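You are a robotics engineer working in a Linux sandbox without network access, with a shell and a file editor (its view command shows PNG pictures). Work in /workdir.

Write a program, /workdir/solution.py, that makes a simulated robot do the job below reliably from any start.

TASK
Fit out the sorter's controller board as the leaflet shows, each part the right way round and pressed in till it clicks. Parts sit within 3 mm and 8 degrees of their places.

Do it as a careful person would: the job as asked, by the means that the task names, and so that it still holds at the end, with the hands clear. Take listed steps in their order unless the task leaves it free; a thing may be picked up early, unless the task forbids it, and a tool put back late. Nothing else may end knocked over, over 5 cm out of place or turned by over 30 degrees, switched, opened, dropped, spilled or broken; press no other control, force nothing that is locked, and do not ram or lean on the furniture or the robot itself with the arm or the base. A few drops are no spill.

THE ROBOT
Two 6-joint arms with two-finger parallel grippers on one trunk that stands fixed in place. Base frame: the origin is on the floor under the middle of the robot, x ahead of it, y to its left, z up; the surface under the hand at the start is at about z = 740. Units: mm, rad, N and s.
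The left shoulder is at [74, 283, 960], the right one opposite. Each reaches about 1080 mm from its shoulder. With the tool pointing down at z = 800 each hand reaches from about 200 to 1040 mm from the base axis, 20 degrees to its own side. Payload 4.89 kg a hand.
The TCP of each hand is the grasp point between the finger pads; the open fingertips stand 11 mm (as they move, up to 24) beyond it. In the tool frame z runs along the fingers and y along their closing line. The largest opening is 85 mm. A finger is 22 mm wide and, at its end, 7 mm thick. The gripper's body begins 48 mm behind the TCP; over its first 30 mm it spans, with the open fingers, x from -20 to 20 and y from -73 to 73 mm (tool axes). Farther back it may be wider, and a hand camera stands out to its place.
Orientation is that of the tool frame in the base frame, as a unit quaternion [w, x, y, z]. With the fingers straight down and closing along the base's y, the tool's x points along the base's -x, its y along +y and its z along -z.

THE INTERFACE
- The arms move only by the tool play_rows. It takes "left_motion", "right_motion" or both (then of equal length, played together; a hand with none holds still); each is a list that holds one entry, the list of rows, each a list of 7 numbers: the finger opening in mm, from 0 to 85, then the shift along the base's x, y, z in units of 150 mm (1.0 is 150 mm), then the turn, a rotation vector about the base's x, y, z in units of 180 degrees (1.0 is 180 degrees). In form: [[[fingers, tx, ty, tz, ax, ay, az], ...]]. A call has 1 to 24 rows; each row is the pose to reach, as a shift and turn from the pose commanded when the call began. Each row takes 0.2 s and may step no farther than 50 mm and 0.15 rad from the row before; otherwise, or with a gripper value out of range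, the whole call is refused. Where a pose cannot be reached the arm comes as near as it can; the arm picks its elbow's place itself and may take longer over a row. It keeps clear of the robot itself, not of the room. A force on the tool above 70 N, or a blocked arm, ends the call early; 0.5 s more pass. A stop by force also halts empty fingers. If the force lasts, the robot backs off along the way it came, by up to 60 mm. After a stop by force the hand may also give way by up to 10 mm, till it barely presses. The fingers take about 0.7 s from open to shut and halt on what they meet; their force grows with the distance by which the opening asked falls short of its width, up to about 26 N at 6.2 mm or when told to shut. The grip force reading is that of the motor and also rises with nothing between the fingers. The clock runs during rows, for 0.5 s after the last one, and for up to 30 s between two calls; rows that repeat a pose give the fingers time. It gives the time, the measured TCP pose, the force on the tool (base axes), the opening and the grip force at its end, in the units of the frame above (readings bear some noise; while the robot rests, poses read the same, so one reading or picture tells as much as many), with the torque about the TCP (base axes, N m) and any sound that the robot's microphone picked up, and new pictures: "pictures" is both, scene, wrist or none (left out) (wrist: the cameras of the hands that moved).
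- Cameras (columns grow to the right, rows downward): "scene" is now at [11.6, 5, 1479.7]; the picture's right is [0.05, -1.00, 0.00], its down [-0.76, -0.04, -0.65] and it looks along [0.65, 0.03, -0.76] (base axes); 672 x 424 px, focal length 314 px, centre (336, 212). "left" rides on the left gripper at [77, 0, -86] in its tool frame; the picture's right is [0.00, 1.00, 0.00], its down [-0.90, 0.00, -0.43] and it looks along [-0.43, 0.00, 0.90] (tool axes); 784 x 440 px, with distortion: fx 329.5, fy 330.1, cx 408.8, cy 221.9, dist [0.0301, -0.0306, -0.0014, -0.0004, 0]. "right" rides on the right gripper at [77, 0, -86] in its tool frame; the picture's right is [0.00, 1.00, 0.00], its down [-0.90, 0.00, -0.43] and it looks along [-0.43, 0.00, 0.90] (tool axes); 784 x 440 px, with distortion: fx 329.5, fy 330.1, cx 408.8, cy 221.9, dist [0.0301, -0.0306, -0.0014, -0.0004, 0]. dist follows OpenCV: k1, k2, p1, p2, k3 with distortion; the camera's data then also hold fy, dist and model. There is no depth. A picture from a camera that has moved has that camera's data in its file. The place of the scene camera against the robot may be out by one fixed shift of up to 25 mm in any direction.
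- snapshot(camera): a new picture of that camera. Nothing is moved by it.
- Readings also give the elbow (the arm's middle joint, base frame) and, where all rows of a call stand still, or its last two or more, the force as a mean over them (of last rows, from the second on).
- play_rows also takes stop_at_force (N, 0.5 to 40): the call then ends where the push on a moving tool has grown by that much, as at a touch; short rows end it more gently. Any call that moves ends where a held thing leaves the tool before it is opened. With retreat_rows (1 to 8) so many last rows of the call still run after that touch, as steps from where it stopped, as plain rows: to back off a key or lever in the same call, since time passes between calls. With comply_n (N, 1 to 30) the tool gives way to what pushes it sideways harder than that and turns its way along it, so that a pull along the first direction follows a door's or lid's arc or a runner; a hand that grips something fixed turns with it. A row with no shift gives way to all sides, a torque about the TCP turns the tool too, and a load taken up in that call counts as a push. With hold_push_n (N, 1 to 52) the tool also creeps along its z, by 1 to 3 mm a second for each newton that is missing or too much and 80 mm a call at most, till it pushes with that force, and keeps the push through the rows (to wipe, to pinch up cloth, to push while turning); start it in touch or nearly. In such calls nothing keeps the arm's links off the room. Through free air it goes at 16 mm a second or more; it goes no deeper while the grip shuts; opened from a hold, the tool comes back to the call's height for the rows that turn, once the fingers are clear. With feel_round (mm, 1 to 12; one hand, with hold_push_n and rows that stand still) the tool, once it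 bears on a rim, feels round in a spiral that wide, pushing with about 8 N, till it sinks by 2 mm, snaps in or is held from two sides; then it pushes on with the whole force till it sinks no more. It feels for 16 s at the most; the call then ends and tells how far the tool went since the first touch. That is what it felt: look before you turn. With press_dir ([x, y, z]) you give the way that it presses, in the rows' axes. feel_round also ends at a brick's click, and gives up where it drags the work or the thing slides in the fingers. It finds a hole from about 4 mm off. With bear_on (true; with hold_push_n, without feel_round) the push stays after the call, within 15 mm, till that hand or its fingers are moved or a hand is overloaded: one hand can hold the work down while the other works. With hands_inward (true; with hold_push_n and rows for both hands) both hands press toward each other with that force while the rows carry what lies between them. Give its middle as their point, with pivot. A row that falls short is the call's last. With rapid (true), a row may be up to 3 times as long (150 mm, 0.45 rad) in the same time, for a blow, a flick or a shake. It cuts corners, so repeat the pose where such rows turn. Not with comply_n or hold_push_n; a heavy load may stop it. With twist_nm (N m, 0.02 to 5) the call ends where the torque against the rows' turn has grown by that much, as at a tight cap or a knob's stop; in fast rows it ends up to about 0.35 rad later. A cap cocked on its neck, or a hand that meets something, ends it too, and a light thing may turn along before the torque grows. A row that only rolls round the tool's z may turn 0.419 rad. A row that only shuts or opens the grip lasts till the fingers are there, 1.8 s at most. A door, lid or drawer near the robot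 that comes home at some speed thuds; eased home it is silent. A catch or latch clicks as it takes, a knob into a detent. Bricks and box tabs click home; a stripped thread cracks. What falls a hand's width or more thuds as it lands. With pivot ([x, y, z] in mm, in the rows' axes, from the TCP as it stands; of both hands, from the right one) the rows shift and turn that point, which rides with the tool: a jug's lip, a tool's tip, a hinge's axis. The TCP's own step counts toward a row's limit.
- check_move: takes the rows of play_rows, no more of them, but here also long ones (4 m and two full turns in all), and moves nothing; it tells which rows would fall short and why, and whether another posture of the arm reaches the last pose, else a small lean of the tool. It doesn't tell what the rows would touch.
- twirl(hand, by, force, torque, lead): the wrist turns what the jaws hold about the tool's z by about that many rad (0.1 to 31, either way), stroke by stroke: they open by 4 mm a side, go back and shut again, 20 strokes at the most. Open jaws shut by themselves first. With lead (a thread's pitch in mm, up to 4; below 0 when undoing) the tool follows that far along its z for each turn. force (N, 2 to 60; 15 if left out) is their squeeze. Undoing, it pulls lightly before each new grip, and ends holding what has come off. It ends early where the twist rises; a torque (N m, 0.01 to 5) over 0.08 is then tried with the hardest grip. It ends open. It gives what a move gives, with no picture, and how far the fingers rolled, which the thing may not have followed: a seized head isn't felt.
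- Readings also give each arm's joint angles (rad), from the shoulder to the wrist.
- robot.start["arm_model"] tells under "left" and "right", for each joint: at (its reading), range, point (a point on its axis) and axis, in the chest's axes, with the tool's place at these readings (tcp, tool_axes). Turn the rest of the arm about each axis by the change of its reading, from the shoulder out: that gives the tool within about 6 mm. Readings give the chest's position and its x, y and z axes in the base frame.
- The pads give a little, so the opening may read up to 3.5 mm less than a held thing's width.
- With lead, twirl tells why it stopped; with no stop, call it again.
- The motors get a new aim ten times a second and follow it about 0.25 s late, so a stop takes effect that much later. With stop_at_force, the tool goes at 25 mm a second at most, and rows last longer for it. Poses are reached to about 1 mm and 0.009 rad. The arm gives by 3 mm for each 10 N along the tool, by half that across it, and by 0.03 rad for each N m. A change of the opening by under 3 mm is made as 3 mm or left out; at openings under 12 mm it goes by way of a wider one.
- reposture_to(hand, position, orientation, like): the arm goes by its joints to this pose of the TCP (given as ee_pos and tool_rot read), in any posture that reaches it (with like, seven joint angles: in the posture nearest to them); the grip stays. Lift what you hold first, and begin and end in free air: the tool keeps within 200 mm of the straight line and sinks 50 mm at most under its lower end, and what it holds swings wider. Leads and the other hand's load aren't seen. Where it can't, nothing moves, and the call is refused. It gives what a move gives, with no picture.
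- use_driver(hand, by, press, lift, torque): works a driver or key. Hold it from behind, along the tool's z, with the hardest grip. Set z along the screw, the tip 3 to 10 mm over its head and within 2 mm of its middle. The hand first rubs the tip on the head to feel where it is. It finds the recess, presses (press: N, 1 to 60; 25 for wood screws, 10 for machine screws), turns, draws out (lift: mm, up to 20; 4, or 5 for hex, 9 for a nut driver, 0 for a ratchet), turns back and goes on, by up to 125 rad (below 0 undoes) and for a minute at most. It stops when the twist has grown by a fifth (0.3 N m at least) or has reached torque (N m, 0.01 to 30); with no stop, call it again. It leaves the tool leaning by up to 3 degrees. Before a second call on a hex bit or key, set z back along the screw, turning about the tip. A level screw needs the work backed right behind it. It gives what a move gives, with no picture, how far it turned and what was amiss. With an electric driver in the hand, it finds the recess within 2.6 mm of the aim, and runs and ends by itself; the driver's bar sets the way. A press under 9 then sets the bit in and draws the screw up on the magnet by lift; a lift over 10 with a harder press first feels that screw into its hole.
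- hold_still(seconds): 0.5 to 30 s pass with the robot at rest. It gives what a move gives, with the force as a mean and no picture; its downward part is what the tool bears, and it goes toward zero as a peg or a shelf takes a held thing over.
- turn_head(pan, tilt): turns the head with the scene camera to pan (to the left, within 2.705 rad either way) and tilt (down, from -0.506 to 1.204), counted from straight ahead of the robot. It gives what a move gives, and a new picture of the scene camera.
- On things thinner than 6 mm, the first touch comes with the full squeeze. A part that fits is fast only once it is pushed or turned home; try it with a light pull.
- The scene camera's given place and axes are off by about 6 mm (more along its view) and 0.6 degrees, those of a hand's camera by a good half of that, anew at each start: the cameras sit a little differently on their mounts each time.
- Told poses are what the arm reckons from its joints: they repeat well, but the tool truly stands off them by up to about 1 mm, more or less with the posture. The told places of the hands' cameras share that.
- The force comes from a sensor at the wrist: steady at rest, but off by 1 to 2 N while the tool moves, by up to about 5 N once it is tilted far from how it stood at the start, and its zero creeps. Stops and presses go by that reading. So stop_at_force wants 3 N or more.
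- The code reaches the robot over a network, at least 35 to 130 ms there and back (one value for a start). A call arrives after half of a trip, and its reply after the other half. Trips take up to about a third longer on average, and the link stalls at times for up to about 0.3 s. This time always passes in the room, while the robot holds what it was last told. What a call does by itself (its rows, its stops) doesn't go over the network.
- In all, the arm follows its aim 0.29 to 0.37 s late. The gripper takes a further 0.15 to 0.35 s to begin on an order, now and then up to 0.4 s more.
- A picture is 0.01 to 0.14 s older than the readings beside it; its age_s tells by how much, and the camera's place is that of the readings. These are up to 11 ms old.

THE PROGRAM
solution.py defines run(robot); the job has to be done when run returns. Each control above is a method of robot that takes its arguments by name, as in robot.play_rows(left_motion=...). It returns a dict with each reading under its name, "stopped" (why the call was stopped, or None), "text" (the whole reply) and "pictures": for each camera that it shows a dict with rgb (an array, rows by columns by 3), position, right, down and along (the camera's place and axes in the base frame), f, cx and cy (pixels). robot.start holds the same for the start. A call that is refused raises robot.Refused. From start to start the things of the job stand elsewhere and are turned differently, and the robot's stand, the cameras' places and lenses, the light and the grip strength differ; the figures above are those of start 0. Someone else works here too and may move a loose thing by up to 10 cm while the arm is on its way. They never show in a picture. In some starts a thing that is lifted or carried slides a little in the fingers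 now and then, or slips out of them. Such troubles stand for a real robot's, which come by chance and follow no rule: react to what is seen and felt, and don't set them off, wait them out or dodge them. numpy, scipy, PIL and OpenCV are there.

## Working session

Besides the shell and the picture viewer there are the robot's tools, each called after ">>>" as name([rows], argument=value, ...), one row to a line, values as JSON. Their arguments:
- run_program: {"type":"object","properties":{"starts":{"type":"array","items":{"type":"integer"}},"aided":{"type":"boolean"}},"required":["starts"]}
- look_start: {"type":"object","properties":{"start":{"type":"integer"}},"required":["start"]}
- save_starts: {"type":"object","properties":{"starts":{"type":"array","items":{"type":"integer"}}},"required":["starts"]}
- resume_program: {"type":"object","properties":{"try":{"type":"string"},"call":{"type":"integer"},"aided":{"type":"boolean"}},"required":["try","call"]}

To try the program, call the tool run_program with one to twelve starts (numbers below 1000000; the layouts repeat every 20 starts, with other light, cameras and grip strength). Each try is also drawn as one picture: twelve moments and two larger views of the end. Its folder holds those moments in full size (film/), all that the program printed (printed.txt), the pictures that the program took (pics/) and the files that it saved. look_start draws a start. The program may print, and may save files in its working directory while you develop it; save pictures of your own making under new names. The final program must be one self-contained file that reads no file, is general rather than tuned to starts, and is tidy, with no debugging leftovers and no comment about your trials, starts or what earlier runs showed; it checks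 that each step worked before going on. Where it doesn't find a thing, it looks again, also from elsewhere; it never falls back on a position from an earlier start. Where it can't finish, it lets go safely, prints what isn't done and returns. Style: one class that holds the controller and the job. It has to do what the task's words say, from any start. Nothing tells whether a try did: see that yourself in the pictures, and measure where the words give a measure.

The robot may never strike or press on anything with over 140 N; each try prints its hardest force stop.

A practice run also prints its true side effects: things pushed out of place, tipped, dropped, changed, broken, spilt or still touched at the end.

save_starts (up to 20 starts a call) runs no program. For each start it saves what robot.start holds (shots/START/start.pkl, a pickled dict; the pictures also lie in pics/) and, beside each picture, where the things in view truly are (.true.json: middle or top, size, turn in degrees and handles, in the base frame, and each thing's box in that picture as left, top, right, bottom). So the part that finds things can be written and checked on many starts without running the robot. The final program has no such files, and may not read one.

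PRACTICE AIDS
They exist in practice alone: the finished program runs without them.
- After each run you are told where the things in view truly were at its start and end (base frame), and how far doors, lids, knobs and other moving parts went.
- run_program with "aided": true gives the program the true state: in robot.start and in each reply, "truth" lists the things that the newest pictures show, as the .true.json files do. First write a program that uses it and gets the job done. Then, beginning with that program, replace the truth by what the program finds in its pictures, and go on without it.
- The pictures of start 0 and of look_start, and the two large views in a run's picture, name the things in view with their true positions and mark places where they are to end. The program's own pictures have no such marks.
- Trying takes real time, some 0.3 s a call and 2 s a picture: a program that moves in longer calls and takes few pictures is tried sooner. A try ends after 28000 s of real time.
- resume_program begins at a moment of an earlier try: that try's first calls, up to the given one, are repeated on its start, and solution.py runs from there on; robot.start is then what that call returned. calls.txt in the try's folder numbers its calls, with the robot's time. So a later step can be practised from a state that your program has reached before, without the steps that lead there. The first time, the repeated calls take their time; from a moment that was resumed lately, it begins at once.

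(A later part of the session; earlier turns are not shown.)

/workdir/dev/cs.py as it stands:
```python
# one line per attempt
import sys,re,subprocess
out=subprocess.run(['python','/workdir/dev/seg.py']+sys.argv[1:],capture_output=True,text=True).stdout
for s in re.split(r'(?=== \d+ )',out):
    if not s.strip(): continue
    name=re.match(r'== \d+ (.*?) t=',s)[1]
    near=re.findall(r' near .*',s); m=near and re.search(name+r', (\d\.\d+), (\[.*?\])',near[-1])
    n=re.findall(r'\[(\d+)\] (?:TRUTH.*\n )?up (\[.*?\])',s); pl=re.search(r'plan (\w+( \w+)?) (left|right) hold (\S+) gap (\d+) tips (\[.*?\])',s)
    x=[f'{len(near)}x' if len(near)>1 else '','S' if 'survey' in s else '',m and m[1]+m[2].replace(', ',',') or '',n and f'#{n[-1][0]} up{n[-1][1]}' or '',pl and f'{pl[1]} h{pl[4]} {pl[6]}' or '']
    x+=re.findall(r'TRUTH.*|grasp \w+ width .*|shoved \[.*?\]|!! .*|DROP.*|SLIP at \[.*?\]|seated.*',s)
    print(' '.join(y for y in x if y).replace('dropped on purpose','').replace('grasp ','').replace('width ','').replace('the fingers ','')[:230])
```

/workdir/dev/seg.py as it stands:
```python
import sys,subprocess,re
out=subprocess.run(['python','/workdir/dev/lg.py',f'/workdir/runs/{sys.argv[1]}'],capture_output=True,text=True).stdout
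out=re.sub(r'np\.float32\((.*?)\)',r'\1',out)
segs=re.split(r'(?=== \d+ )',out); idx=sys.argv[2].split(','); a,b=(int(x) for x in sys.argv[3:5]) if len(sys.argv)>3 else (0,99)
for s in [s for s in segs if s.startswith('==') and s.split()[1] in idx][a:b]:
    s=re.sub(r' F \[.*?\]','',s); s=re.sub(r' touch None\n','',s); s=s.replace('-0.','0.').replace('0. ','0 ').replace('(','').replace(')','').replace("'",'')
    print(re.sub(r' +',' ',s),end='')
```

>>> run_program(starts=[100,102,105,106,112,116], aided=true)

```text
start 100: the program ran to its end; ended at 1065 s after 385 calls; force stops 0; side effects: none; picture: runs/016_start100/film.png
truly, at the start (base frame, mm): blue relay middle [547.0, 346.0, 758.0], turned 166.0 degrees; orange relay middle [786.0, 277.0, 758.0], turned 162.0 degrees; blue relay middle [772.0, -264.0, 758.0], turned 72.0 degrees; orange relay middle [726.0, 211.0, 758.0], turned -107.0 degrees; yellow fuse middle [780.0, 142.0, 750.0], turned 133.0 degrees; red fuse middle [535.0, -262.0, 750.0], turned -121.0 degrees; purple fuse middle [683.0, -133.0, 750.0], turned 165.0 degrees; red driver board middle [768.0, 426.0, 752.0], turned -169.0 degrees; red driver board middle [697.0, -221.0, 758.0], turned 95.0 degrees; processor board middle [617.0, -131.0, 757.0], turned 110.0 degrees; display board middle [655.0, 265.0, 759.0], turned -90.0 degrees; short terminal plug middle [540.0, 398.0, 754.0], turned -60.0 degrees; long terminal plug middle [530.0, -216.0, 754.0], turned -116.0 degrees; short terminal plug middle [525.0, -94.0, 754.0], turned 152.0 degrees; medium terminal plug middle [621.0, 218.0, 754.0], turned 22.0 degrees; black buzzer middle [743.0, -97.0, 758.0], turned 5.0 degrees
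truly, at the end (base frame, mm): blue relay middle [547.0, 346.0, 758.0], turned 166.0 degrees; orange relay middle [786.0, 277.0, 758.0], turned 162.0 degrees; blue relay middle [772.0, -264.0, 758.0], turned 72.0 degrees; orange relay middle [726.0, 211.0, 758.0], turned -107.0 degrees; yellow fuse middle [707.0, -50.0, 774.0], turned -89.0 degrees; red fuse middle [676.0, -50.0, 774.0], turned -89.0 degrees; purple fuse middle [644.0, -51.0, 774.0], turned -89.0 degrees; red driver board middle [768.0, 426.0, 752.0], turned -169.0 degrees; red driver board middle [698.0, -221.0, 758.0], turned 95.0 degrees; processor board middle [617.0, -131.0, 757.0], turned 110.0 degrees; display board middle [655.0, 265.0, 759.0], turned -90.0 degrees; short terminal plug middle [540.0, 397.0, 754.0], turned -60.0 degrees; long terminal plug middle [530.0, -216.0, 754.0], turned -116.0 degrees; short terminal plug middle [526.0, -94.0, 754.0], turned 152.0 degrees; medium terminal plug middle [622.0, 218.0, 754.0], turned 22.0 degrees; black buzzer middle [743.0, -97.0, 758.0], turned 5.0 degrees
Setback: dropped on purpose.
Setback: dropped on purpose.
Setback: the yellow fuse did not come free.
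Setback: dropped on purpose.
Setback: the fingers did not get the red fuse as planned.
Setback: the fingers did not get the red fuse as planned.
Setback: dropped on purpose.
Setback: the red fuse lies badly in the fingers.
Setback: dropped on purpose.
Setback: dropped on purpose.
Setback: the fingers did not get the purple fuse as planned.
Not fitted: display, processor, driver, driver, blue relay, orange relay, blue relay, orange relay, short plug, long plug, short plug, medium plug, knob, buzzer

start 102: the program ran to its end; ended at 1074 s after 360 calls; force stops 0; side effects: none; picture: runs/016_start102/film.png
truly, at the start (base frame, mm): blue relay middle [551.0, 423.0, 752.0], turned -87.0 degrees; orange relay middle [603.0, 374.0, 758.0], turned -165.0 degrees; blue relay middle [767.0, -237.0, 758.0], turned 127.0 degrees; orange relay middle [758.0, 98.0, 758.0], turned -99.0 degrees; yellow fuse middle [627.0, 359.0, 750.0], turned -78.0 degrees; red fuse middle [553.0, -276.0, 750.0], turned 10.0 degrees; purple fuse middle [750.0, -146.0, 750.0], turned 37.0 degrees; red driver board middle [629.0, 447.0, 750.0], turned 167.0 degrees; red driver board middle [747.0, -316.0, 750.0], turned 60.0 degrees; processor board middle [655.0, -140.0, 760.0], turned -90.0 degrees; display board middle [655.0, 265.0, 759.0], turned -90.0 degrees; short terminal plug middle [565.0, 496.0, 746.0], turned 138.0 degrees; long terminal plug middle [529.0, -141.0, 754.0], turned 63.0 degrees; short terminal plug middle [808.0, -321.0, 746.0], turned 48.0 degrees; medium terminal plug middle [600.0, 220.0, 754.0], turned -3.0 degrees; black buzzer middle [700.0, -100.0, 758.0], turned 123.0 degrees
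truly, at the end (base frame, mm): blue relay middle [551.0, 423.0, 752.0], turned -87.0 degrees; orange relay middle [603.0, 374.0, 758.0], turned -165.0 degrees; blue relay middle [767.0, -237.0, 758.0], turned 127.0 degrees; orange relay middle [758.0, 98.0, 758.0], turned -99.0 degrees; yellow fuse middle [627.0, 359.0, 750.0], turned -78.0 degrees; purple fuse middle [641.0, -50.0, 774.0], turned -90.0 degrees; red driver board middle [629.0, 447.0, 750.0], turned 167.0 degrees; red driver board middle [747.0, -316.0, 750.0], turned 60.0 degrees; processor board middle [655.0, -140.0, 759.0], turned -90.0 degrees; display board middle [655.0, 265.0, 759.0], turned -90.0 degrees; short terminal plug middle [565.0, 496.0, 746.0], turned 138.0 degrees; long terminal plug middle [529.0, -141.0, 754.0], turned 63.0 degrees; short terminal plug middle [808.0, -321.0, 746.0], turned 48.0 degrees; medium terminal plug middle [600.0, 220.0, 754.0], turned -3.0 degrees; white knob middle [771.0, 263.0, 756.0], turned 97.0 degrees; green lead middle [531.0, -398.0, 743.0]
Setback: the fingers have no room at the yellow fuse.
Setback: the fingers have no room at the yellow fuse.
Setback: the fingers have no room at the yellow fuse.
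Setback: the fingers have no room at the yellow fuse.
Setback: the fingers have no room at the yellow fuse.
Setback: the fingers have no room at the yellow fuse.
Setback: the fingers have no room at the yellow fuse.
Setback: the fingers have no room at the yellow fuse.
Setback: the fingers have no room at the yellow fuse.
Setback: the fingers have no room at the yellow fuse.
Setback: no yellow fuse was found.
Setback: dropped on purpose.
Setback: the fingers did not get the red fuse as planned.
Setback: dropped on purpose.
Setback: the purple fuse slipped out of the fingers.
Setback: dropped on purpose.
Setback: dropped on purpose.
Setback: the fingers have no room at the yellow fuse.
Setback: the fingers have no room at the yellow fuse.
Setback: the fingers have no room at the yellow fuse.
Setback: the fingers have no room at the yellow fuse.
Setback: the fingers have no room at the yellow fuse.
Setback: the fingers have no room at the yellow fuse.
Setback: the fingers have no room at the yellow fuse.
Setback: the fingers have no room at the yellow fuse.
Not fitted: display, processor, driver, driver, blue relay, orange relay, blue relay, orange relay, yellow fuse, short plug, long plug, short plug, medium plug, knob, buzzer

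start 105: the program ran to its end; ended at 1112 s after 416 calls; force stops 0; side effects: none; picture: runs/016_start105/film.png
truly, at the start (base frame, mm): blue relay middle [566.0, 240.0, 758.0], turned 153.0 degrees; orange relay middle [694.0, 348.0, 758.0], turned -17.0 degrees; blue relay middle [644.0, -238.0, 758.0], turned 57.0 degrees; orange relay middle [713.0, 88.0, 758.0], turned 89.0 degrees; yellow fuse middle [606.0, 249.0, 750.0], turned 50.0 degrees; red fuse middle [544.0, -389.0, 745.0], turned 36.0 degrees; purple fuse middle [620.0, -192.0, 763.0], turned 37.0 degrees; red driver board middle [700.0, 221.0, 758.0], turned 95.0 degrees; red driver board middle [698.0, -270.0, 758.0], turned -96.0 degrees; processor board middle [570.0, -166.0, 757.0], turned 90.0 degrees; display board middle [593.0, 178.0, 757.0], turned -12.0 degrees; short terminal plug middle [507.0, 319.0, 754.0], turned -61.0 degrees; long terminal plug middle [741.0, -199.0, 754.0], turned -33.0 degrees; short terminal plug middle [740.0, -326.0, 754.0], turned -164.0 degrees; medium terminal plug middle [530.0, 195.0, 762.0], turned 0.0 degrees; black buzzer middle [708.0, -181.0, 757.0], turned -89.0 degrees
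truly, at the end (base frame, mm): blue relay middle [566.0, 240.0, 758.0], turned 153.0 degrees; orange relay middle [694.0, 348.0, 758.0], turned -17.0 degrees; blue relay middle [644.0, -238.0, 758.0], turned 57.0 degrees; orange relay middle [713.0, 88.0, 758.0], turned 89.0 degrees; yellow fuse middle [655.0, -100.0, 774.0], turned 90.0 degrees; red fuse middle [623.0, -100.0, 774.0], turned -90.0 degrees; purple fuse middle [591.0, -100.0, 774.0], turned 90.0 degrees; red driver board middle [700.0, 221.0, 758.0], turned 95.0 degrees; red driver board middle [698.0, -270.0, 758.0], turned -96.0 degrees; processor board middle [570.0, -166.0, 757.0], turned 90.0 degrees; display board middle [593.0, 178.0, 757.0], turned -12.0 degrees; short terminal plug middle [507.0, 319.0, 754.0], turned -61.0 degrees; long terminal plug middle [741.0, -199.0, 754.0], turned -33.0 degrees; short terminal plug middle [740.0, -326.0, 754.0], turned -164.0 degrees; medium terminal plug middle [530.0, 195.0, 762.0], turned 0.0 degrees; black buzzer middle [708.0, -181.0, 757.0], turned -89.0 degrees
Setback: dropped on purpose.
Setback: something is in the way at the yellow fuse.
Setback: dropped on purpose.
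Setback: dropped on purpose.
Setback: dropped on purpose.
Setback: dropped on purpose.
Setback: the fingers did not get the purple fuse as planned.
Setback: the purple fuse has moved.
Setback: the fingers did not get the purple fuse as planned.
Setback: dropped on purpose.
Not fitted: display, processor, driver, driver, blue relay, orange relay, blue relay, orange relay, short plug, long plug, short plug, medium plug, knob, buzzer

start 106: the program ran to its end; ended at 1159 s after 374 calls; force stops 0; side effects: none; picture: runs/016_start106/film.png
truly, at the start (base frame, mm): blue relay middle [840.0, 129.0, 758.0], turned -18.0 degrees; orange relay middle [776.0, 362.0, 755.0], turned 165.0 degrees; blue relay middle [691.0, -341.0, 756.0], turned 27.0 degrees; orange relay middle [809.0, 190.0, 758.0], turned 120.0 degrees; yellow fuse middle [748.0, 309.0, 750.0], turned -15.0 degrees; red fuse middle [593.0, -379.0, 746.0], turned 101.0 degrees; purple fuse middle [630.0, -175.0, 762.0], turned -90.0 degrees; red driver board middle [607.0, 322.0, 758.0], turned 37.0 degrees; red driver board middle [863.0, -346.0, 750.0], turned 174.0 degrees; processor board middle [705.0, -189.0, 760.0], turned -90.0 degrees; display board middle [705.0, 215.0, 759.0], turned -90.0 degrees; short terminal plug middle [658.0, 361.0, 746.0], turned -111.0 degrees; long terminal plug middle [838.0, -215.0, 754.0], turned 166.0 degrees; short terminal plug middle [817.0, -63.0, 754.0], turned 137.0 degrees; medium terminal plug middle [664.0, 195.0, 754.0], turned -93.0 degrees; black buzzer middle [739.0, -165.0, 758.0], turned 0.0 degrees
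truly, at the end (base frame, mm): blue relay middle [840.0, 129.0, 758.0], turned -18.0 degrees; orange relay middle [776.0, 362.0, 755.0], turned 165.0 degrees; blue relay middle [691.0, -341.0, 756.0], turned 27.0 degrees; orange relay middle [809.0, 190.0, 758.0], turned 120.0 degrees; yellow fuse middle [755.0, -100.0, 774.0], turned -90.0 degrees; red fuse middle [723.0, -100.0, 774.0], turned -90.0 degrees; purple fuse middle [691.0, -100.0, 774.0], turned 90.0 degrees; red driver board middle [607.0, 322.0, 758.0], turned 37.0 degrees; red driver board middle [863.0, -346.0, 750.0], turned 174.0 degrees; processor board middle [705.0, -190.0, 759.0], turned -90.0 degrees; display board middle [705.0, 215.0, 759.0], turned -90.0 degrees; short terminal plug middle [658.0, 361.0, 746.0], turned -111.0 degrees; long terminal plug middle [838.0, -215.0, 754.0], turned 166.0 degrees; short terminal plug middle [818.0, -63.0, 754.0], turned 137.0 degrees; medium terminal plug middle [664.0, 195.0, 754.0], turned -93.0 degrees; black buzzer middle [739.0, -165.0, 758.0], turned 0.0 degrees
Setback: dropped on purpose.
Setback: dropped on purpose.
Setback: dropped on purpose.
Setback: no red fuse was found.
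Setback: dropped on purpose.
Setback: dropped on purpose.
Setback: the red fuse slipped out of the fingers.
Not fitted: display, processor, driver, driver, blue relay, orange relay, blue relay, orange relay, short plug, long plug, short plug, medium plug, knob, buzzer

start 112: the program ran to its end; ended at 1123 s after 399 calls; force stops 0; side effects: none; picture: runs/016_start112/film.png
truly, at the start (base frame, mm): blue relay middle [558.0, 332.0, 750.0], turned 105.0 degrees; orange relay middle [623.0, 261.0, 758.0], turned -44.0 degrees; blue relay middle [811.0, -260.0, 758.0], turned 153.0 degrees; orange relay middle [706.0, 125.0, 760.0], turned -90.0 degrees; yellow fuse middle [680.0, 329.0, 742.0], turned 75.0 degrees; red fuse middle [530.0, -258.0, 750.0], turned -126.0 degrees; purple fuse middle [602.0, -247.0, 750.0], turned -77.0 degrees; red driver board middle [763.0, 324.0, 750.0], turned -140.0 degrees; red driver board middle [801.0, -390.0, 752.0], turned -25.0 degrees; processor board middle [655.0, -240.0, 760.0], turned -90.0 degrees; display board middle [655.0, 165.0, 759.0], turned -90.0 degrees; short terminal plug middle [786.0, 167.0, 754.0], turned -123.0 degrees; long terminal plug middle [706.0, -322.0, 754.0], turned -139.0 degrees; short terminal plug middle [813.0, -311.0, 754.0], turned -161.0 degrees; medium terminal plug middle [592.0, 166.0, 754.0], turned -102.0 degrees; black buzzer middle [730.0, -225.0, 761.0], turned -90.0 degrees
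truly, at the end (base frame, mm): blue relay middle [558.0, 332.0, 750.0], turned 105.0 degrees; orange relay middle [623.0, 261.0, 758.0], turned -44.0 degrees; blue relay middle [811.0, -260.0, 758.0], turned 153.0 degrees; orange relay middle [706.0, 125.0, 760.0], turned -89.0 degrees; yellow fuse middle [705.0, -150.0, 774.0], turned -90.0 degrees; red fuse middle [673.0, -150.0, 774.0], turned -90.0 degrees; purple fuse middle [641.0, -150.0, 774.0], turned -90.0 degrees; red driver board middle [763.0, 324.0, 750.0], turned -140.0 degrees; red driver board middle [801.0, -391.0, 752.0], turned -26.0 degrees; processor board middle [655.0, -240.0, 759.0], turned -90.0 degrees; display board middle [655.0, 165.0, 759.0], turned -90.0 degrees; short terminal plug middle [786.0, 167.0, 754.0], turned -123.0 degrees; long terminal plug middle [706.0, -322.0, 754.0], turned -139.0 degrees; short terminal plug middle [813.0, -311.0, 754.0], turned -161.0 degrees; medium terminal plug middle [592.0, 166.0, 754.0], turned -102.0 degrees; black buzzer middle [730.0, -225.0, 761.0], turned -90.0 degrees
Setback: dropped on purpose.
Setback: dropped on purpose.
Setback: dropped on purpose.
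Setback: the fingers did not get the red fuse as planned.
Setback: dropped on purpose.
Setback: dropped on purpose.
Setback: the purple fuse slipped out of the fingers.
Setback: dropped on purpose.
Setback: the fingers did not get the purple fuse as planned.
Setback: the fingers did not get the purple fuse as planned.
Setback: the fingers did not get the purple fuse as planned.
Not fitted: display, processor, driver, driver, blue relay, orange relay, blue relay, orange relay, short plug, long plug, short plug, medium plug, knob, buzzer

start 116: the program ran to its end; ended at 1542 s after 440 calls; force stops 0; side effects: none; picture: runs/016_start116/film.png
truly, at the start (base frame, mm): blue relay middle [752.0, 332.0, 758.0], turned 19.0 degrees; orange relay middle [605.0, 413.0, 753.0], turned -15.0 degrees; blue relay middle [742.0, -22.0, 758.0], turned 67.0 degrees; orange relay middle [652.0, 231.0, 758.0], turned -10.0 degrees; yellow fuse middle [495.0, 250.0, 750.0], turned 169.0 degrees; red fuse middle [406.0, -288.0, 742.0], turned 140.0 degrees; purple fuse middle [530.0, -125.0, 762.0], turned -90.0 degrees; red driver board middle [562.0, 354.0, 758.0], turned 26.0 degrees; red driver board middle [712.0, -227.0, 758.0], turned -22.0 degrees; processor board middle [605.0, -140.0, 760.0], turned -90.0 degrees; display board middle [605.0, 265.0, 759.0], turned -90.0 degrees; short terminal plug middle [597.0, 333.0, 754.0], turned 98.0 degrees; long terminal plug middle [726.0, -80.0, 754.0], turned 98.0 degrees; short terminal plug middle [651.0, -189.0, 754.0], turned -1.0 degrees; medium terminal plug middle [530.0, 245.0, 762.0], turned 0.0 degrees; black buzzer middle [558.0, -132.0, 758.0], turned -143.0 degrees
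truly, at the end (base frame, mm): blue relay middle [752.0, 332.0, 758.0], turned 19.0 degrees; orange relay middle [605.0, 413.0, 753.0], turned -14.0 degrees; blue relay middle [742.0, -22.0, 758.0], turned 67.0 degrees; orange relay middle [652.0, 231.0, 758.0], turned -10.0 degrees; yellow fuse middle [592.0, -17.0, 774.0], turned -78.0 degrees; red fuse middle [355.0, -336.0, 750.0], turned 77.0 degrees; purple fuse middle [555.0, 22.0, 771.0], turned 39.0 degrees; red driver board middle [562.0, 354.0, 758.0], turned 26.0 degrees; red driver board middle [712.0, -227.0, 758.0], turned -22.0 degrees; processor board middle [605.0, -140.0, 759.0], turned -90.0 degrees; display board middle [605.0, 265.0, 759.0], turned -90.0 degrees; short terminal plug middle [597.0, 332.0, 754.0], turned 98.0 degrees; long terminal plug middle [726.0, -81.0, 754.0], turned 98.0 degrees; short terminal plug middle [651.0, -189.0, 754.0], turned -1.0 degrees; medium terminal plug middle [530.0, 245.0, 762.0], turned 0.0 degrees; black buzzer middle [558.0, -132.0, 758.0], turned -143.0 degrees
Setback: the fingers did not get the yellow fuse as planned.
Setback: dropped on purpose.
Setback: dropped on purpose.
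Setback: dropped on purpose.
Setback: the red fuse slipped out of the fingers.
Setback: dropped on purpose.
Setback: the red fuse slipped out of the fingers.
Setback: the red fuse slipped out of the fingers.
Setback: the red fuse slipped out of the fingers.
Setback: a place to look at is out of reach.
Setback: a place to look at is out of reach.
Setback: no red fuse was found.
Setback: dropped on purpose.
Setback: no purple fuse was found.
Setback: a place to look at is out of reach.
Setback: a place to look at is out of reach.
Setback: a place to look at is out of reach.
Setback: no red fuse was found.
Setback: no purple fuse was found.
Not fitted: display, processor, driver, driver, blue relay, orange relay, blue relay, orange relay, red fuse, purple fuse, short plug, long plug, short plug, medium plug, knob, buzzer
```

```bash
cd /workdir; for s in 100 102 105 106 112 116; do echo "## $s"; python dev/cs.py 016_start$s 8,9,10 | cut -c1-175 | awk '!/no room/ || !seen[substr($0,1,8)]++'; done
```

```text
## 100
0.69[-81,135,3] #1 up[0.01 1. 0.07] hand over h2.7 [0 -1.1 -5.1] left 19.2 / 19.0 right 6.0 / 6.0 DROP at [105. 42. 105.] !! 
2x S 0.8[44,-33,16] #6 up[0.02 1. 0.03] lay down h0.3 [-8. -2.3 5.1] right 22.4 / 23.8
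0.86[70,-207,-5] #8 up[0.01 1. 0.07] hand over h2.6 [0 -1.1 -5.1] right 19.2 / 19.0 left 6.0 / 6.0 DROP at [90 23. 105.] !! 
2x 0.79[84,63,15] #13 up[0.01 1. 0.06] lay down h0.6 [4. -2.2 3.9] right 10.0 / 22.1 !! the yellow fuse did not come free
0.77[83,68,15] #15 up[0.01 1. 0.07] shove h0.0 [0 -1.7 30.5] shoved [0.2 11.6 0.2]
0.76[83,75,16] #17 up[0 1. 0.04] hand over h2.8 [0 -1.7 -3.6] right 19.2 / 19.0 left 6.0 / 6.0 seated 0.82
0.77[322,-110,3] #23 up[0.01 1. 0.03] hand over h2.6 [0 -1.8 -3.6] right 19.2 / 19.0 left 6.0 / 6.0 DROP at [110 30 102.] !! 
0.83[110,21,22] #27 up[0 0.89 0.46] hand over h2.1 [0 -3.8 -4.2] right 24.0 / 19.0 !! did not get the red fuse as planned
0.77[110,21,22] #29 up[0.01 0.87 0.49] hand over h2.0 [0 -1.9 -1.7] right 23.6 / 19.0 !! did not get the red fuse as planned
0.73[110,21,21] #31 up[0.07 0.92 0.39] lay down h1.9 [0 0.1 0.5] right 19.2 / 19.0
0.85[70,-209,-5] #33 up[0.01 1. 0.03] hand over h2.7 [0 -1.7 -5.1] right 19.2 / 19.0 left 6.0 / 6.0 DROP at [109. 30 105.] !! 
2x 0.66[165,28,10] #38 up[0.16 0.8 0.58] hand over h2.7 [0 -6.3 -2.5] right 20.0 / 19.0 !! the red fuse lies badly in the fingers
0.84[70,-199,-5] #41 up[0.01 1. 0.02] hand over h2.6 [0 -2. -5.] right 19.2 / 19.0 left 6.0 / 6.0 seated 0.65
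0.71[194,38,3] #47 up[0 1. 0.04] lay down h0.9 [-10 -2. 4.] right 22.0 / 22.0
0.8[69,-205,-5] #49 up[0.01 1. 0.08] hand over h2.6 [0 0.8 -5.1] right 19.2 / 19.0 left 6.0 / 6.0 DROP at [110 -2. 90.] !! 
0.56[124,20,24] #53 up[0 0 -1.] lay down h2.9 [10 0 10.6] right 4.4 / 4.4
0.55[70,-223,2] #55 up[1. 0 0.03] hand over h4.7 [-7.5 0 -5.2] right 4.4 / 4.4 left 6.0 / 6.0 DROP at [111. -2. 88.] !! 
0.79[110,-11,22] #59 up[0.01 0.9 0.44] hand over h2.2 [0 -1.9 -1.7] right 23.2 / 19.0 !! did not get the purple fuse as planned
0.78[110,-11,21] #61 up[0.05 0.88 0.47] lay down h2.8 [0 2.9 13.6] right 19.2 / 19.0
0.8[70,-223,-5] #63 up[0.01 1. 0.06] hand over h2.9 [0 -1.3 -3.6] right 19.2 / 19.0 left 6.0 / 6.0 seated 0.59
## 102
0.7[-299,-17,3] #1 up[0 1. 0.05] !! have no room at the yellow fuse
0.68[-299,-17,3] #2 up[0 1. 0.02] !! have no room at the yellow fuse
2x S 0.69[-298,-17,3] #5 up[0 1. 0.05] !! have no room at the yellow fuse
0.69[-298,-17,3] #7 up[0 1. 0.05] !! have no room at the yellow fuse
2x S 0.71[-299,-17,3] #9 up[0 1. 0.05] !! have no room at the yellow fuse
0.71[-299,-17,3] #11 up[0 1. 0.04] !! have no room at the yellow fuse
0.7[-299,-17,3] !! no yellow fuse was found
0.69[335,-94,2] #14 up[0.01 1. 0.03] hand over h2.7 [0 -1.6 -2. ] right 19.2 / 19.0 left 5.9 / 6.0 DROP at [34. -94. 105.] !! 
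0.62[34,-99,3] #18 up[0.06 1. 0.06] lay down h0.9 [8.1 -2. 4. ] right 0.0 / 22.1 !! did not get the red fuse as planned
0.63[43,-101,3] #20 up[0.07 1. 0.04] lay down h1.9 [3.1 -1.5 4. ] right 22.0 / 22.0
0.72[69,-212,-5] #22 up[0.02 1. 0.07] hand over h2.5 [0 -1. -5.1] right 19.2 / 19.0 left 5.9 / 6.0 DROP at [14. -125. 105.] !! 
2x 0.78[62,-158,-5] #27 up[0.01 1. 0.06] hand over h2.8 [0 -1.3 -3.6] right 19.2 / 19.0 left 5.9 / 6.0 seated 0.66
0.67[206,104,3] #33 up[0.01 1. 0.08] lay down h3.1 [0 -1.1 -2.1] right 19.2 / 19.0
0.74[70,-220,-5] #35 up[0.01 1. 0.04] hand over h2.9 [0 -1.7 -3.6] right 19.2 / 19.0 SLIP at [66. -212. 105.] !! the purple fuse slipped out of the fingers
0.73[70,-208,-5] #37 up[0.01 1. 0.04] hand over h2.8 [0 -1.7 -3.6] right 19.2 / 19.0 left 5.9 / 6.0 DROP at [63. -69. 111.] !! 
2x S 0.45[71,-162,2] #42 up[-1. 0.01 0.03] hand over h4.7 [7.5 0 -5.2] right 4.3 / 4.4 left 5.9 / 6.0 DROP at [72. -68. 105.] !! 
0.66[71,-95,5] #46 up[0.21 0.97 0.09] lay down h1.1 [-6.6 -2.4 3.8] right 22.0 / 22.4
0.72[70,-222,-5] #48 up[0.01 1. 0.07] hand over h2.6 [0 -1.1 -3.6] right 19.2 / 19.0 left 5.9 / 6.0 seated 0.58
0.7[-298,-17,3] #61 up[0 1. 0.04] !! have no room at the yellow fuse
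## 105
0.78[-238,11,3] #1 up[0.01 1. 0.07] lay down h0.7 [14. -2.3 3.9] left 22.0 / 22.1
0.86[-70,-201,-5] #3 up[0.01 1. 0.06] hand over h2.7 [0 -1.2 -5.1] left 19.1 / 19.0 right 6.1 / 6.0 DROP at [98. 24. 105.] !! 
2x S 0.81[69,-71,16] #8 up[0.02 1. 0.04] lay down h1.6 [0 3.3 -4.6] !! something is in the way at the yellow fuse
0.81[69,-71,15] #10 up[0.01 1. 0.05] lay down h0.9 [6. -1.6 4. ] right 22.0 / 22.0
0.85[70,-221,-5] #12 up[0.02 1. 0.06] hand over h2.9 [0 -1.3 -3.6] right 19.1 / 19.0 left 6.1 / 6.0 DROP at [109. 59. 110.] !! 
0.67[109,84,10] #16 up[0 0.72 0.7 ] lay down h2.6 [0 3.9 21.2] right 20.2 / 20.0
0.83[71,-217,-5] #18 up[0 1. 0.05] hand over h2.8 [0 -1.5 -3.6] right 19.1 / 19.0 left 6.1 / 6.0 seated 0.96
0.75[399,-51,-3] #24 up[0.06 0.99 0.09] lay down h2.0 [0.1 -1.9 4. ] right 22.0 / 22.0
0.82[70,-215,-5] #26 up[0.02 1. 0.08] hand over h2.6 [0 0.8 -5.1] right 19.1 / 19.0 left 6.1 / 6.0 DROP at [110 28. 107.] !! 
0.69[113,40,20] #31 up[0.02 0.93 0.36] shove h0.0 [-29.8 -1.3 12.3] shoved [-11.9 -1.7 0 ]
0.69[112,40,21] #33 up[0.03 0.94 0.35] lay down h2.0 [0 0.3 -2.1] right 19.4 / 19.0
0.85[70,-208,-5] #35 up[0 1. 0.03] hand over h2.7 [0 -1.8 -5.1] right 19.1 / 19.0 left 6.1 / 6.0 DROP at [49. -73. 107.] !! 
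2x 0.66[65,-123,1] #40 up[0.72 0.69 0.08] lay down h1.0 [0.1 0.3 4.6] right 22.3 / 22.4
0.83[69,-224,-5] #42 up[0.01 1. 0.07] hand over h2.6 [0 -1.1 -3.6] right 19.1 / 19.0 left 6.1 / 6.0 seated 0.76
0.72[195,25,13] #48 up[0.02 1. 0.06] hand over h2.9 [0 -1.7 -5.1] right 19.1 / 19.0 left 6.1 / 6.0 DROP at [111. -4. 95.] !! 
0.71[109,6,20] #53 up[0 0.91 0.41] lay down h1.5 [0 0 -3.5] right 22.3 / 19.0 !! did not get the purple fuse as planned
0.71[109,6,20] #55 up[0 0.91 0.41] lay down h1.1 [0 0 -3.5] !! the purple fuse has moved
0.67[109,6,21] #57 up[0.03 0.91 0.41] lay down h0.4 [0 0.2 -5. ] right 23.8 / 19.0 !! did not get the purple fuse as planned
2x S 0.69[109,5,21] #60 up[0.03 0.9 0.43] lay down h1.3 [0 6.9 9.9] right 19.1 / 19.0
0.76[70,-225,-5] #62 up[0.01 1. 0.03] hand over h1.6 [0 -1.6 -8.1] right 19.1 / 19.0 left 6.1 / 6.0 DROP at [60 -75. 105.] !! 
2x 0.77[63,-118,2] #67 up[0 1. 0.08] lay down h3.5 [0 -1.7 5.4] right 20.2 / 20.0
0.82[70,-216,-5] #69 up[0 1. 0.02] hand over h1.5 [0 -1.9 -8. ] right 19.1 / 19.0 left 6.1 / 6.0 seated 0.77
## 106
0.78[-299,53,3] #1 up[0 1. 0.06] lay down h1.5 [-2. -1.8 3.9] left 22.0 / 22.0
0.78[-71,-213,-5] #3 up[0.02 1. 0.05] hand over h2.7 [0 -1.4 -5.1] left 19.2 / 19.0 right 6.0 / 6.0 DROP at [76. -36. 107.] !! 
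2x S 0.82[-6,-94,5] #8 up[0.06 0.98 0.22] lay down h1.8 [0 0.5 20.8] left 20.0 / 20.0
0.87[-71,-225,-5] #10 up[0.01 1. 0.02] hand over h2.7 [0 -2. -5.] left 19.2 / 19.0 right 6.0 / 6.0 DROP at [83. -18. 105.] !! 
2x 0.76[29,-66,19] #15 up[0.37 0.92 0.12] lay down h2.5 [0 0.2 4. ] right 20.4 / 20.0
0.89[70,-215,-5] #17 up[0 1. 0.03] hand over h2.9 [0 -1.8 -3.6] right 19.2 / 19.0 left 6.0 / 6.0 seated 0.93
0.77[388,-102,-2] #23 up[0.04 0.97 0.23] hand over h2.7 [0 -2.3 -3.2] right 19.2 / 19.0 left 6.0 / 6.0 DROP at [110 28. 105.] !! 
6x S !! no red fuse was found
0.73[185,-65,14] #33 up[0 0.01 1. ] press h5.2 [0 0 2.] right 5.6 / 6.0 DROP at [54. -120 105.] !! 
0.76[42,-149,-5] #36 up[0 1. 0.08] hand over h2.5 [0 -1. -3.6] right 19.2 / 19.0 left 6.0 / 6.0 DROP at [61. -75. 107.] !! 
2x S 0.83[80,-137,-5] #41 up[0.01 1. 0.05] hand over h2.9 [0 -1.5 -3.6] right 19.2 / 19.0 left 6.0 / 6.0 seated 0.64
3x S 0.61[105,-33,23] #50 up[-1. 0.01 0.02] hand over h2.6 [-2.5 0 -12.5] right 1.2 / 1.3 SLIP at [89. -27. 59.] !! the red fuse slipped out of the fingers
0.69[94,-35,20] #52 up[0.49 0.87 0.07] lay down h0.9 [0 0 3.9] right 22.0 / 22.2
0.85[70,-205,-5] #54 up[0.01 1. 0.07] hand over h2.6 [0 0.9 -5.1] right 19.2 / 19.0 left 6.0 / 6.0 seated 0.73
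## 112
0.86[-369,35,-5] #1 up[0.01 1. 0.08] hand over h2.5 [0 -1. -3.6] left 19.1 / 19.0 right 6.1 / 6.0 DROP at [110 60 116.] !! 
0.64[110,84,13] #5 up[0.01 0.62 0.79] hand over h1.9 [0 -3.6 -2.6] right 19.1 / 19.0 left 6.1 / 6.0 DROP at [40 -66. 115.] !! 
0.83[41,-96,5] #9 up[0.01 0.99 0.15] lay down h0.7 [4.9 -2.6 8. ] right 28.1 / 27.7
0.82[71,-217,-5] #11 up[0.01 1. 0.07] hand over h2.6 [0 -1.1 -5.1] right 19.1 / 19.0 left 6.1 / 6.0 seated 0.86
0.75[218,-115,3] #17 up[0.01 1. 0.06] hand over h2.7 [0 -1.2 -5.1] right 19.1 / 19.0 left 6.1 / 6.0 DROP at [111. 28. 89.] !! 
0.69[111,42,20] #21 up[0.04 0.95 0.31] lay down h1.8 [0 0.2 -5.2] right 23.0 / 19.0 !! did not get the red fuse as planned
0.64[111,42,20] #23 up[0.08 0.96 0.26] lay down h1.5 [0 0.3 -3.7] right 19.4 / 19.0
0.86[70,-209,-5] #25 up[0.01 1. 0.03] hand over h2.7 [0 -1.9 -5.1] right 19.1 / 19.0 left 6.1 / 6.0 DROP at [99. 7. 104.] !! 
2x S 0.69[103,-60,22] #30 up[0.02 0.82 0.58] lay down h3.1 [0 0.1 15.1] right 20.2 / 20.0
0.81[70,-220,-5] #32 up[0.01 1. 0.04] hand over h2.8 [0 -1.6 -3.6] right 19.1 / 19.0 left 6.1 / 6.0 seated 0.69
0.7[207,-43,3] #38 up[0 1. 0.07] hand over h2.7 [0 -1. -5.1] right 19.1 / 19.0 left 6.1 / 6.0 DROP at [57. -82. 106.] !! 
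3x S 0.77[16,-135,-5] #44 up[0.01 1. 0.07] lay down h0.2 [-10 -1.5 3.9] right 15.8 / 22.1 SLIP at [70 -215. 44.] !! the purple fuse slipped out of the fingers
2x 0.79[70,-132,-5] #47 up[0 1. 0.08] lay down h1.4 [-4. -2.2 3.9] right 22.0 / 22.1
0.79[70,-211,-5] #49 up[0 1. 0.08] hand over h2.5 [0 0.8 -5.1] right 19.1 / 19.0 left 6.1 / 6.0 DROP at [110 -4. 93.] !! 
0.73[110,6,21] #53 up[0 0.9 0.44] lay down h1.9 [0 0.1 0.5] right 23.8 / 19.0 !! did not get the purple fuse as planned
0.7[110,6,21] #55 up[0 0.89 0.45] lay down h1.6 [0 0.4 0.5] right 23.0 / 19.0 !! did not get the purple fuse as planned
0.7[110,6,21] #57 up[0.01 0.9 0.44] shove h0.0 [-29. 0.9 17.1] shoved [-10.2 -6.1 0.3]
0.7[109,6,21] #59 up[0.02 0.9 0.44] lay down h0.6 [0 0.1 0.5] right 23.8 / 19.0 !! did not get the purple fuse as planned
2x S 0.67[109,6,20] #62 up[0.01 0.9 0.44] lay down h1.3 [0 7. 9.8] right 19.1 / 19.0
0.78[70,-225,-5] #64 up[0.01 1. 0.04] hand over h2.6 [0 -1.6 -5.1] right 19.1 / 19.0 left 6.1 / 6.0 seated 0.53
## 116
0.8[-190,-100,3] #1 up[0.01 1. 0.05] lay down h1.6 [0 -1.8 3.9] left 0.0 / 22.0 !! did not get the yellow fuse as planned
0.81[-182,-101,3] #3 up[0.01 1. 0.07] lay down h0.8 [4. -1.5 3.9] left 22.0 / 22.1
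0.85[-70,-211,-5] #5 up[0.02 1. 0.07] hand over h2.9 [0 -1.2 -3.6] left 19.2 / 19.0 right 6.0 / 6.0 DROP at [92. 7. 105.] !! 
2x S 0.81[56,-77,16] #10 up[0.03 1. 0.02] hand over h2.2 [0 -2.6 -3.6] right 19.2 / 19.0 left 6.0 / 6.0 DROP at [110 60 107.] !! 
2x 0.61[141,85,11] #15 up[0 0.02 -1. ] lay down h3.5 [0 7.2 7.3] right 19.6 / 19.0
0.84[71,-229,-5] #17 up[0 1. 0.05] hand over h2.8 [0 -1.4 -3.6] right 19.2 / 19.0 left 6.0 / 6.0 seated 0.81
0.82[348,-188,-5] #23 up[0.01 1. 0.07] lay down h3.2 [0 -1.8 5.4] right 20.0 / 20.0
0.86[70,-217,-5] #25 up[0 1. 0.04] hand over h2.8 [0 -1.7 -5.1] right 19.2 / 19.0 left 6.0 / 6.0 DROP at [29. -102. 148.] !! 
0.57[16,-125,2] #29 up[1. 0.01 0.02] hand over h3.1 [0.4 0 -12.5] right 1.2 / 1.3 SLIP at [33. -127. 36.] !! the red fuse slipped out of the fingers
0.84[37,-121,3] #31 up[0 1. 0.06] hand over h2.9 [0 -1.3 -3.6] right 19.2 / 19.0 left 6.0 / 6.0 DROP at [57. -55. 122.] !! 
2x 0.52[71,-98,10] #36 up[-1. 0.01 0.03] hand over h2.6 [-3.9 0 -12.4] left 1.2 / 1.3 SLIP at [60 -86. 48.] !! the red fuse slipped out of the fingers
2x S 0.55[-338,-173,2] #39 up[-1. 0.01 0.03] hand over h3.8 [4.7 0 -9.9] left 4.4 / 4.4 right 6.0 / 6.0 SLIP at [75. -69. 134.] !! the red fuse slipped out of the fingers
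2x 0.52[13,-40,23] #45 up[-1. 0.01 0.03] hand over h3.0 [0.1 0 -12.5] right 1.2 / 1.3 SLIP at [-1. -49. 56.] !! the red fuse slipped out of the fingers
S !! a place to look at is out of reach
S !! a place to look at is out of reach
2x !! no red fuse was found
0.74[185,-65,14] #50 up[0.01 0.01 1. ] press h5.0 [0 0 4.] right 6.0 / 6.0 DROP at [72. -85. 132.] !! 
5x S !! no purple fuse was found
!! a place to look at is out of reach
S !! a place to look at is out of reach
S !! a place to look at is out of reach
2x !! no red fuse was found
5x S !! no purple fuse was found
```

```bash
cd /workdir; grep -n "board \|stop \|load\|review" runs/016_start116/log.txt | cut -c1-140 | awk '!/load -?0\.[0-9]/' | tail -50; grep -h " load" runs/016*/log.txt | awk '{print $2}' | sort -n | uniq -c | tr '\n' ';'; grep -h "grasp" runs/015*/log.txt runs/013*/log.txt | awk '$6<4' | cut -c1-40 | sort | uniq -c; ls runs/016_start116/film
```

```text
8:   stop stopped in row 16 (left hand): the force on the tool changed by as much as was asked; the commanded pose now lies on the row's lin
19:   stop stopped in row 16 (left hand): the force on the tool changed by as much as was asked; the commanded pose now lies on the row's li
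23:   stop stopped in row 11 (left hand): the force on the tool changed by as much as was asked; the commanded pose now lies on the row's li
31:   stop stopped in row 16 (left hand): the force on the tool changed by as much as was asked; the commanded pose now lies on the row's li
44:  board 0.80 1 [-0.1   0.06 -0.03 -0.  ]
49:  board 0.82 1 [-0.01  0.05  0.04 -0.01]
68:  board 0.80 1 [-0.22  0.05  0.02  0.01]
81:   stop stopped in row 10 (right hand): the force on the tool changed by as much as was asked; the commanded pose now lies on the row's l
89:   stop stopped in row 16 (right hand): the force on the tool changed by as much as was asked; the commanded pose now lies on the row's l
99:  board 0.83 1 [-0.11  0.05 -0.07  0.01]
102:   stop None heard snap
116:   stop stopped in row 10 (right hand): the force on the tool changed by as much as was asked; the commanded pose now lies on the row's 
133:   stop None heard thud
154:   stop stopped in row 16 (right hand): the force on the tool changed by as much as was asked; the commanded pose now lies on the row's 
167:  board 0.80 1 [ 0.03  0.21 -0.07  0.01]
177:   stop stopped in row 16 (left hand): the force on the tool changed by as much as was asked; the commanded pose now lies on the row's l
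186:   stop None heard thud
203:  board 0.79 1 [-0.29  0.36 -0.04  0.  ]
205:   stop stopped in row 10 (right hand): the force on the tool changed by as much as was asked; the commanded pose now lies on the row's 
207:   stop stopped in row 4 (right hand): it sank and bears again, or is held from two sides; the commanded pose is now the measured one he
209:   stop stopped in row 16 (right hand): the held thing left the tool; the commanded pose is now the measured one heard thud
213:  board 0.08 25 [ 7.5  -3.63 -0.09  0.01]
217:  board 0.07 25 [ 6.99 -7.35 -0.12  0.39]
224:   stop stopped in row 16 (right hand): the force on the tool changed by as much as was asked; the commanded pose now lies on the row's 
230:  board 0.07 25 [ 6.93 -3.49 -0.06  0.26]
234:   stop None heard thud
255:  load 1.1
258:   stop None heard thud
265:  board 0.07 25 [ 6.91 -4.01 -0.09  0.15]
269:  board 0.07 25 [ 6.85 -4.07 -0.08  0.1 ]
273:  board 0.07 25 [ 3.53  0.33 -0.03  0.44]
295:  board 0.07 25 [ 7.1  -4.06 -0.06  0.11]
299:  board 0.07 25 [ 6.98 -4.11 -0.07  0.15]
      2 -0.3;      1 -0.2;      4 0.1;      4 0.2;      2 0.3;     10 0.4;     12 0.5;      9 0.6;      5 0.7;      8 0.8;     10 0.9;      4 1.0;      4 1.1;      2 1.2;      1 1.3;      1 1.7;      1 11.4;      1   grasp left width 4.4 / 3.5 F [0.3, 0.7
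00_0s.png
01_70s.png
02_108s.png
03_137s.png
04_208s.png
05_328s.png
06_457s.png
07_637s.png
08_954s.png
09_1127s.png
10_1346s.png
11_1542s.png
```

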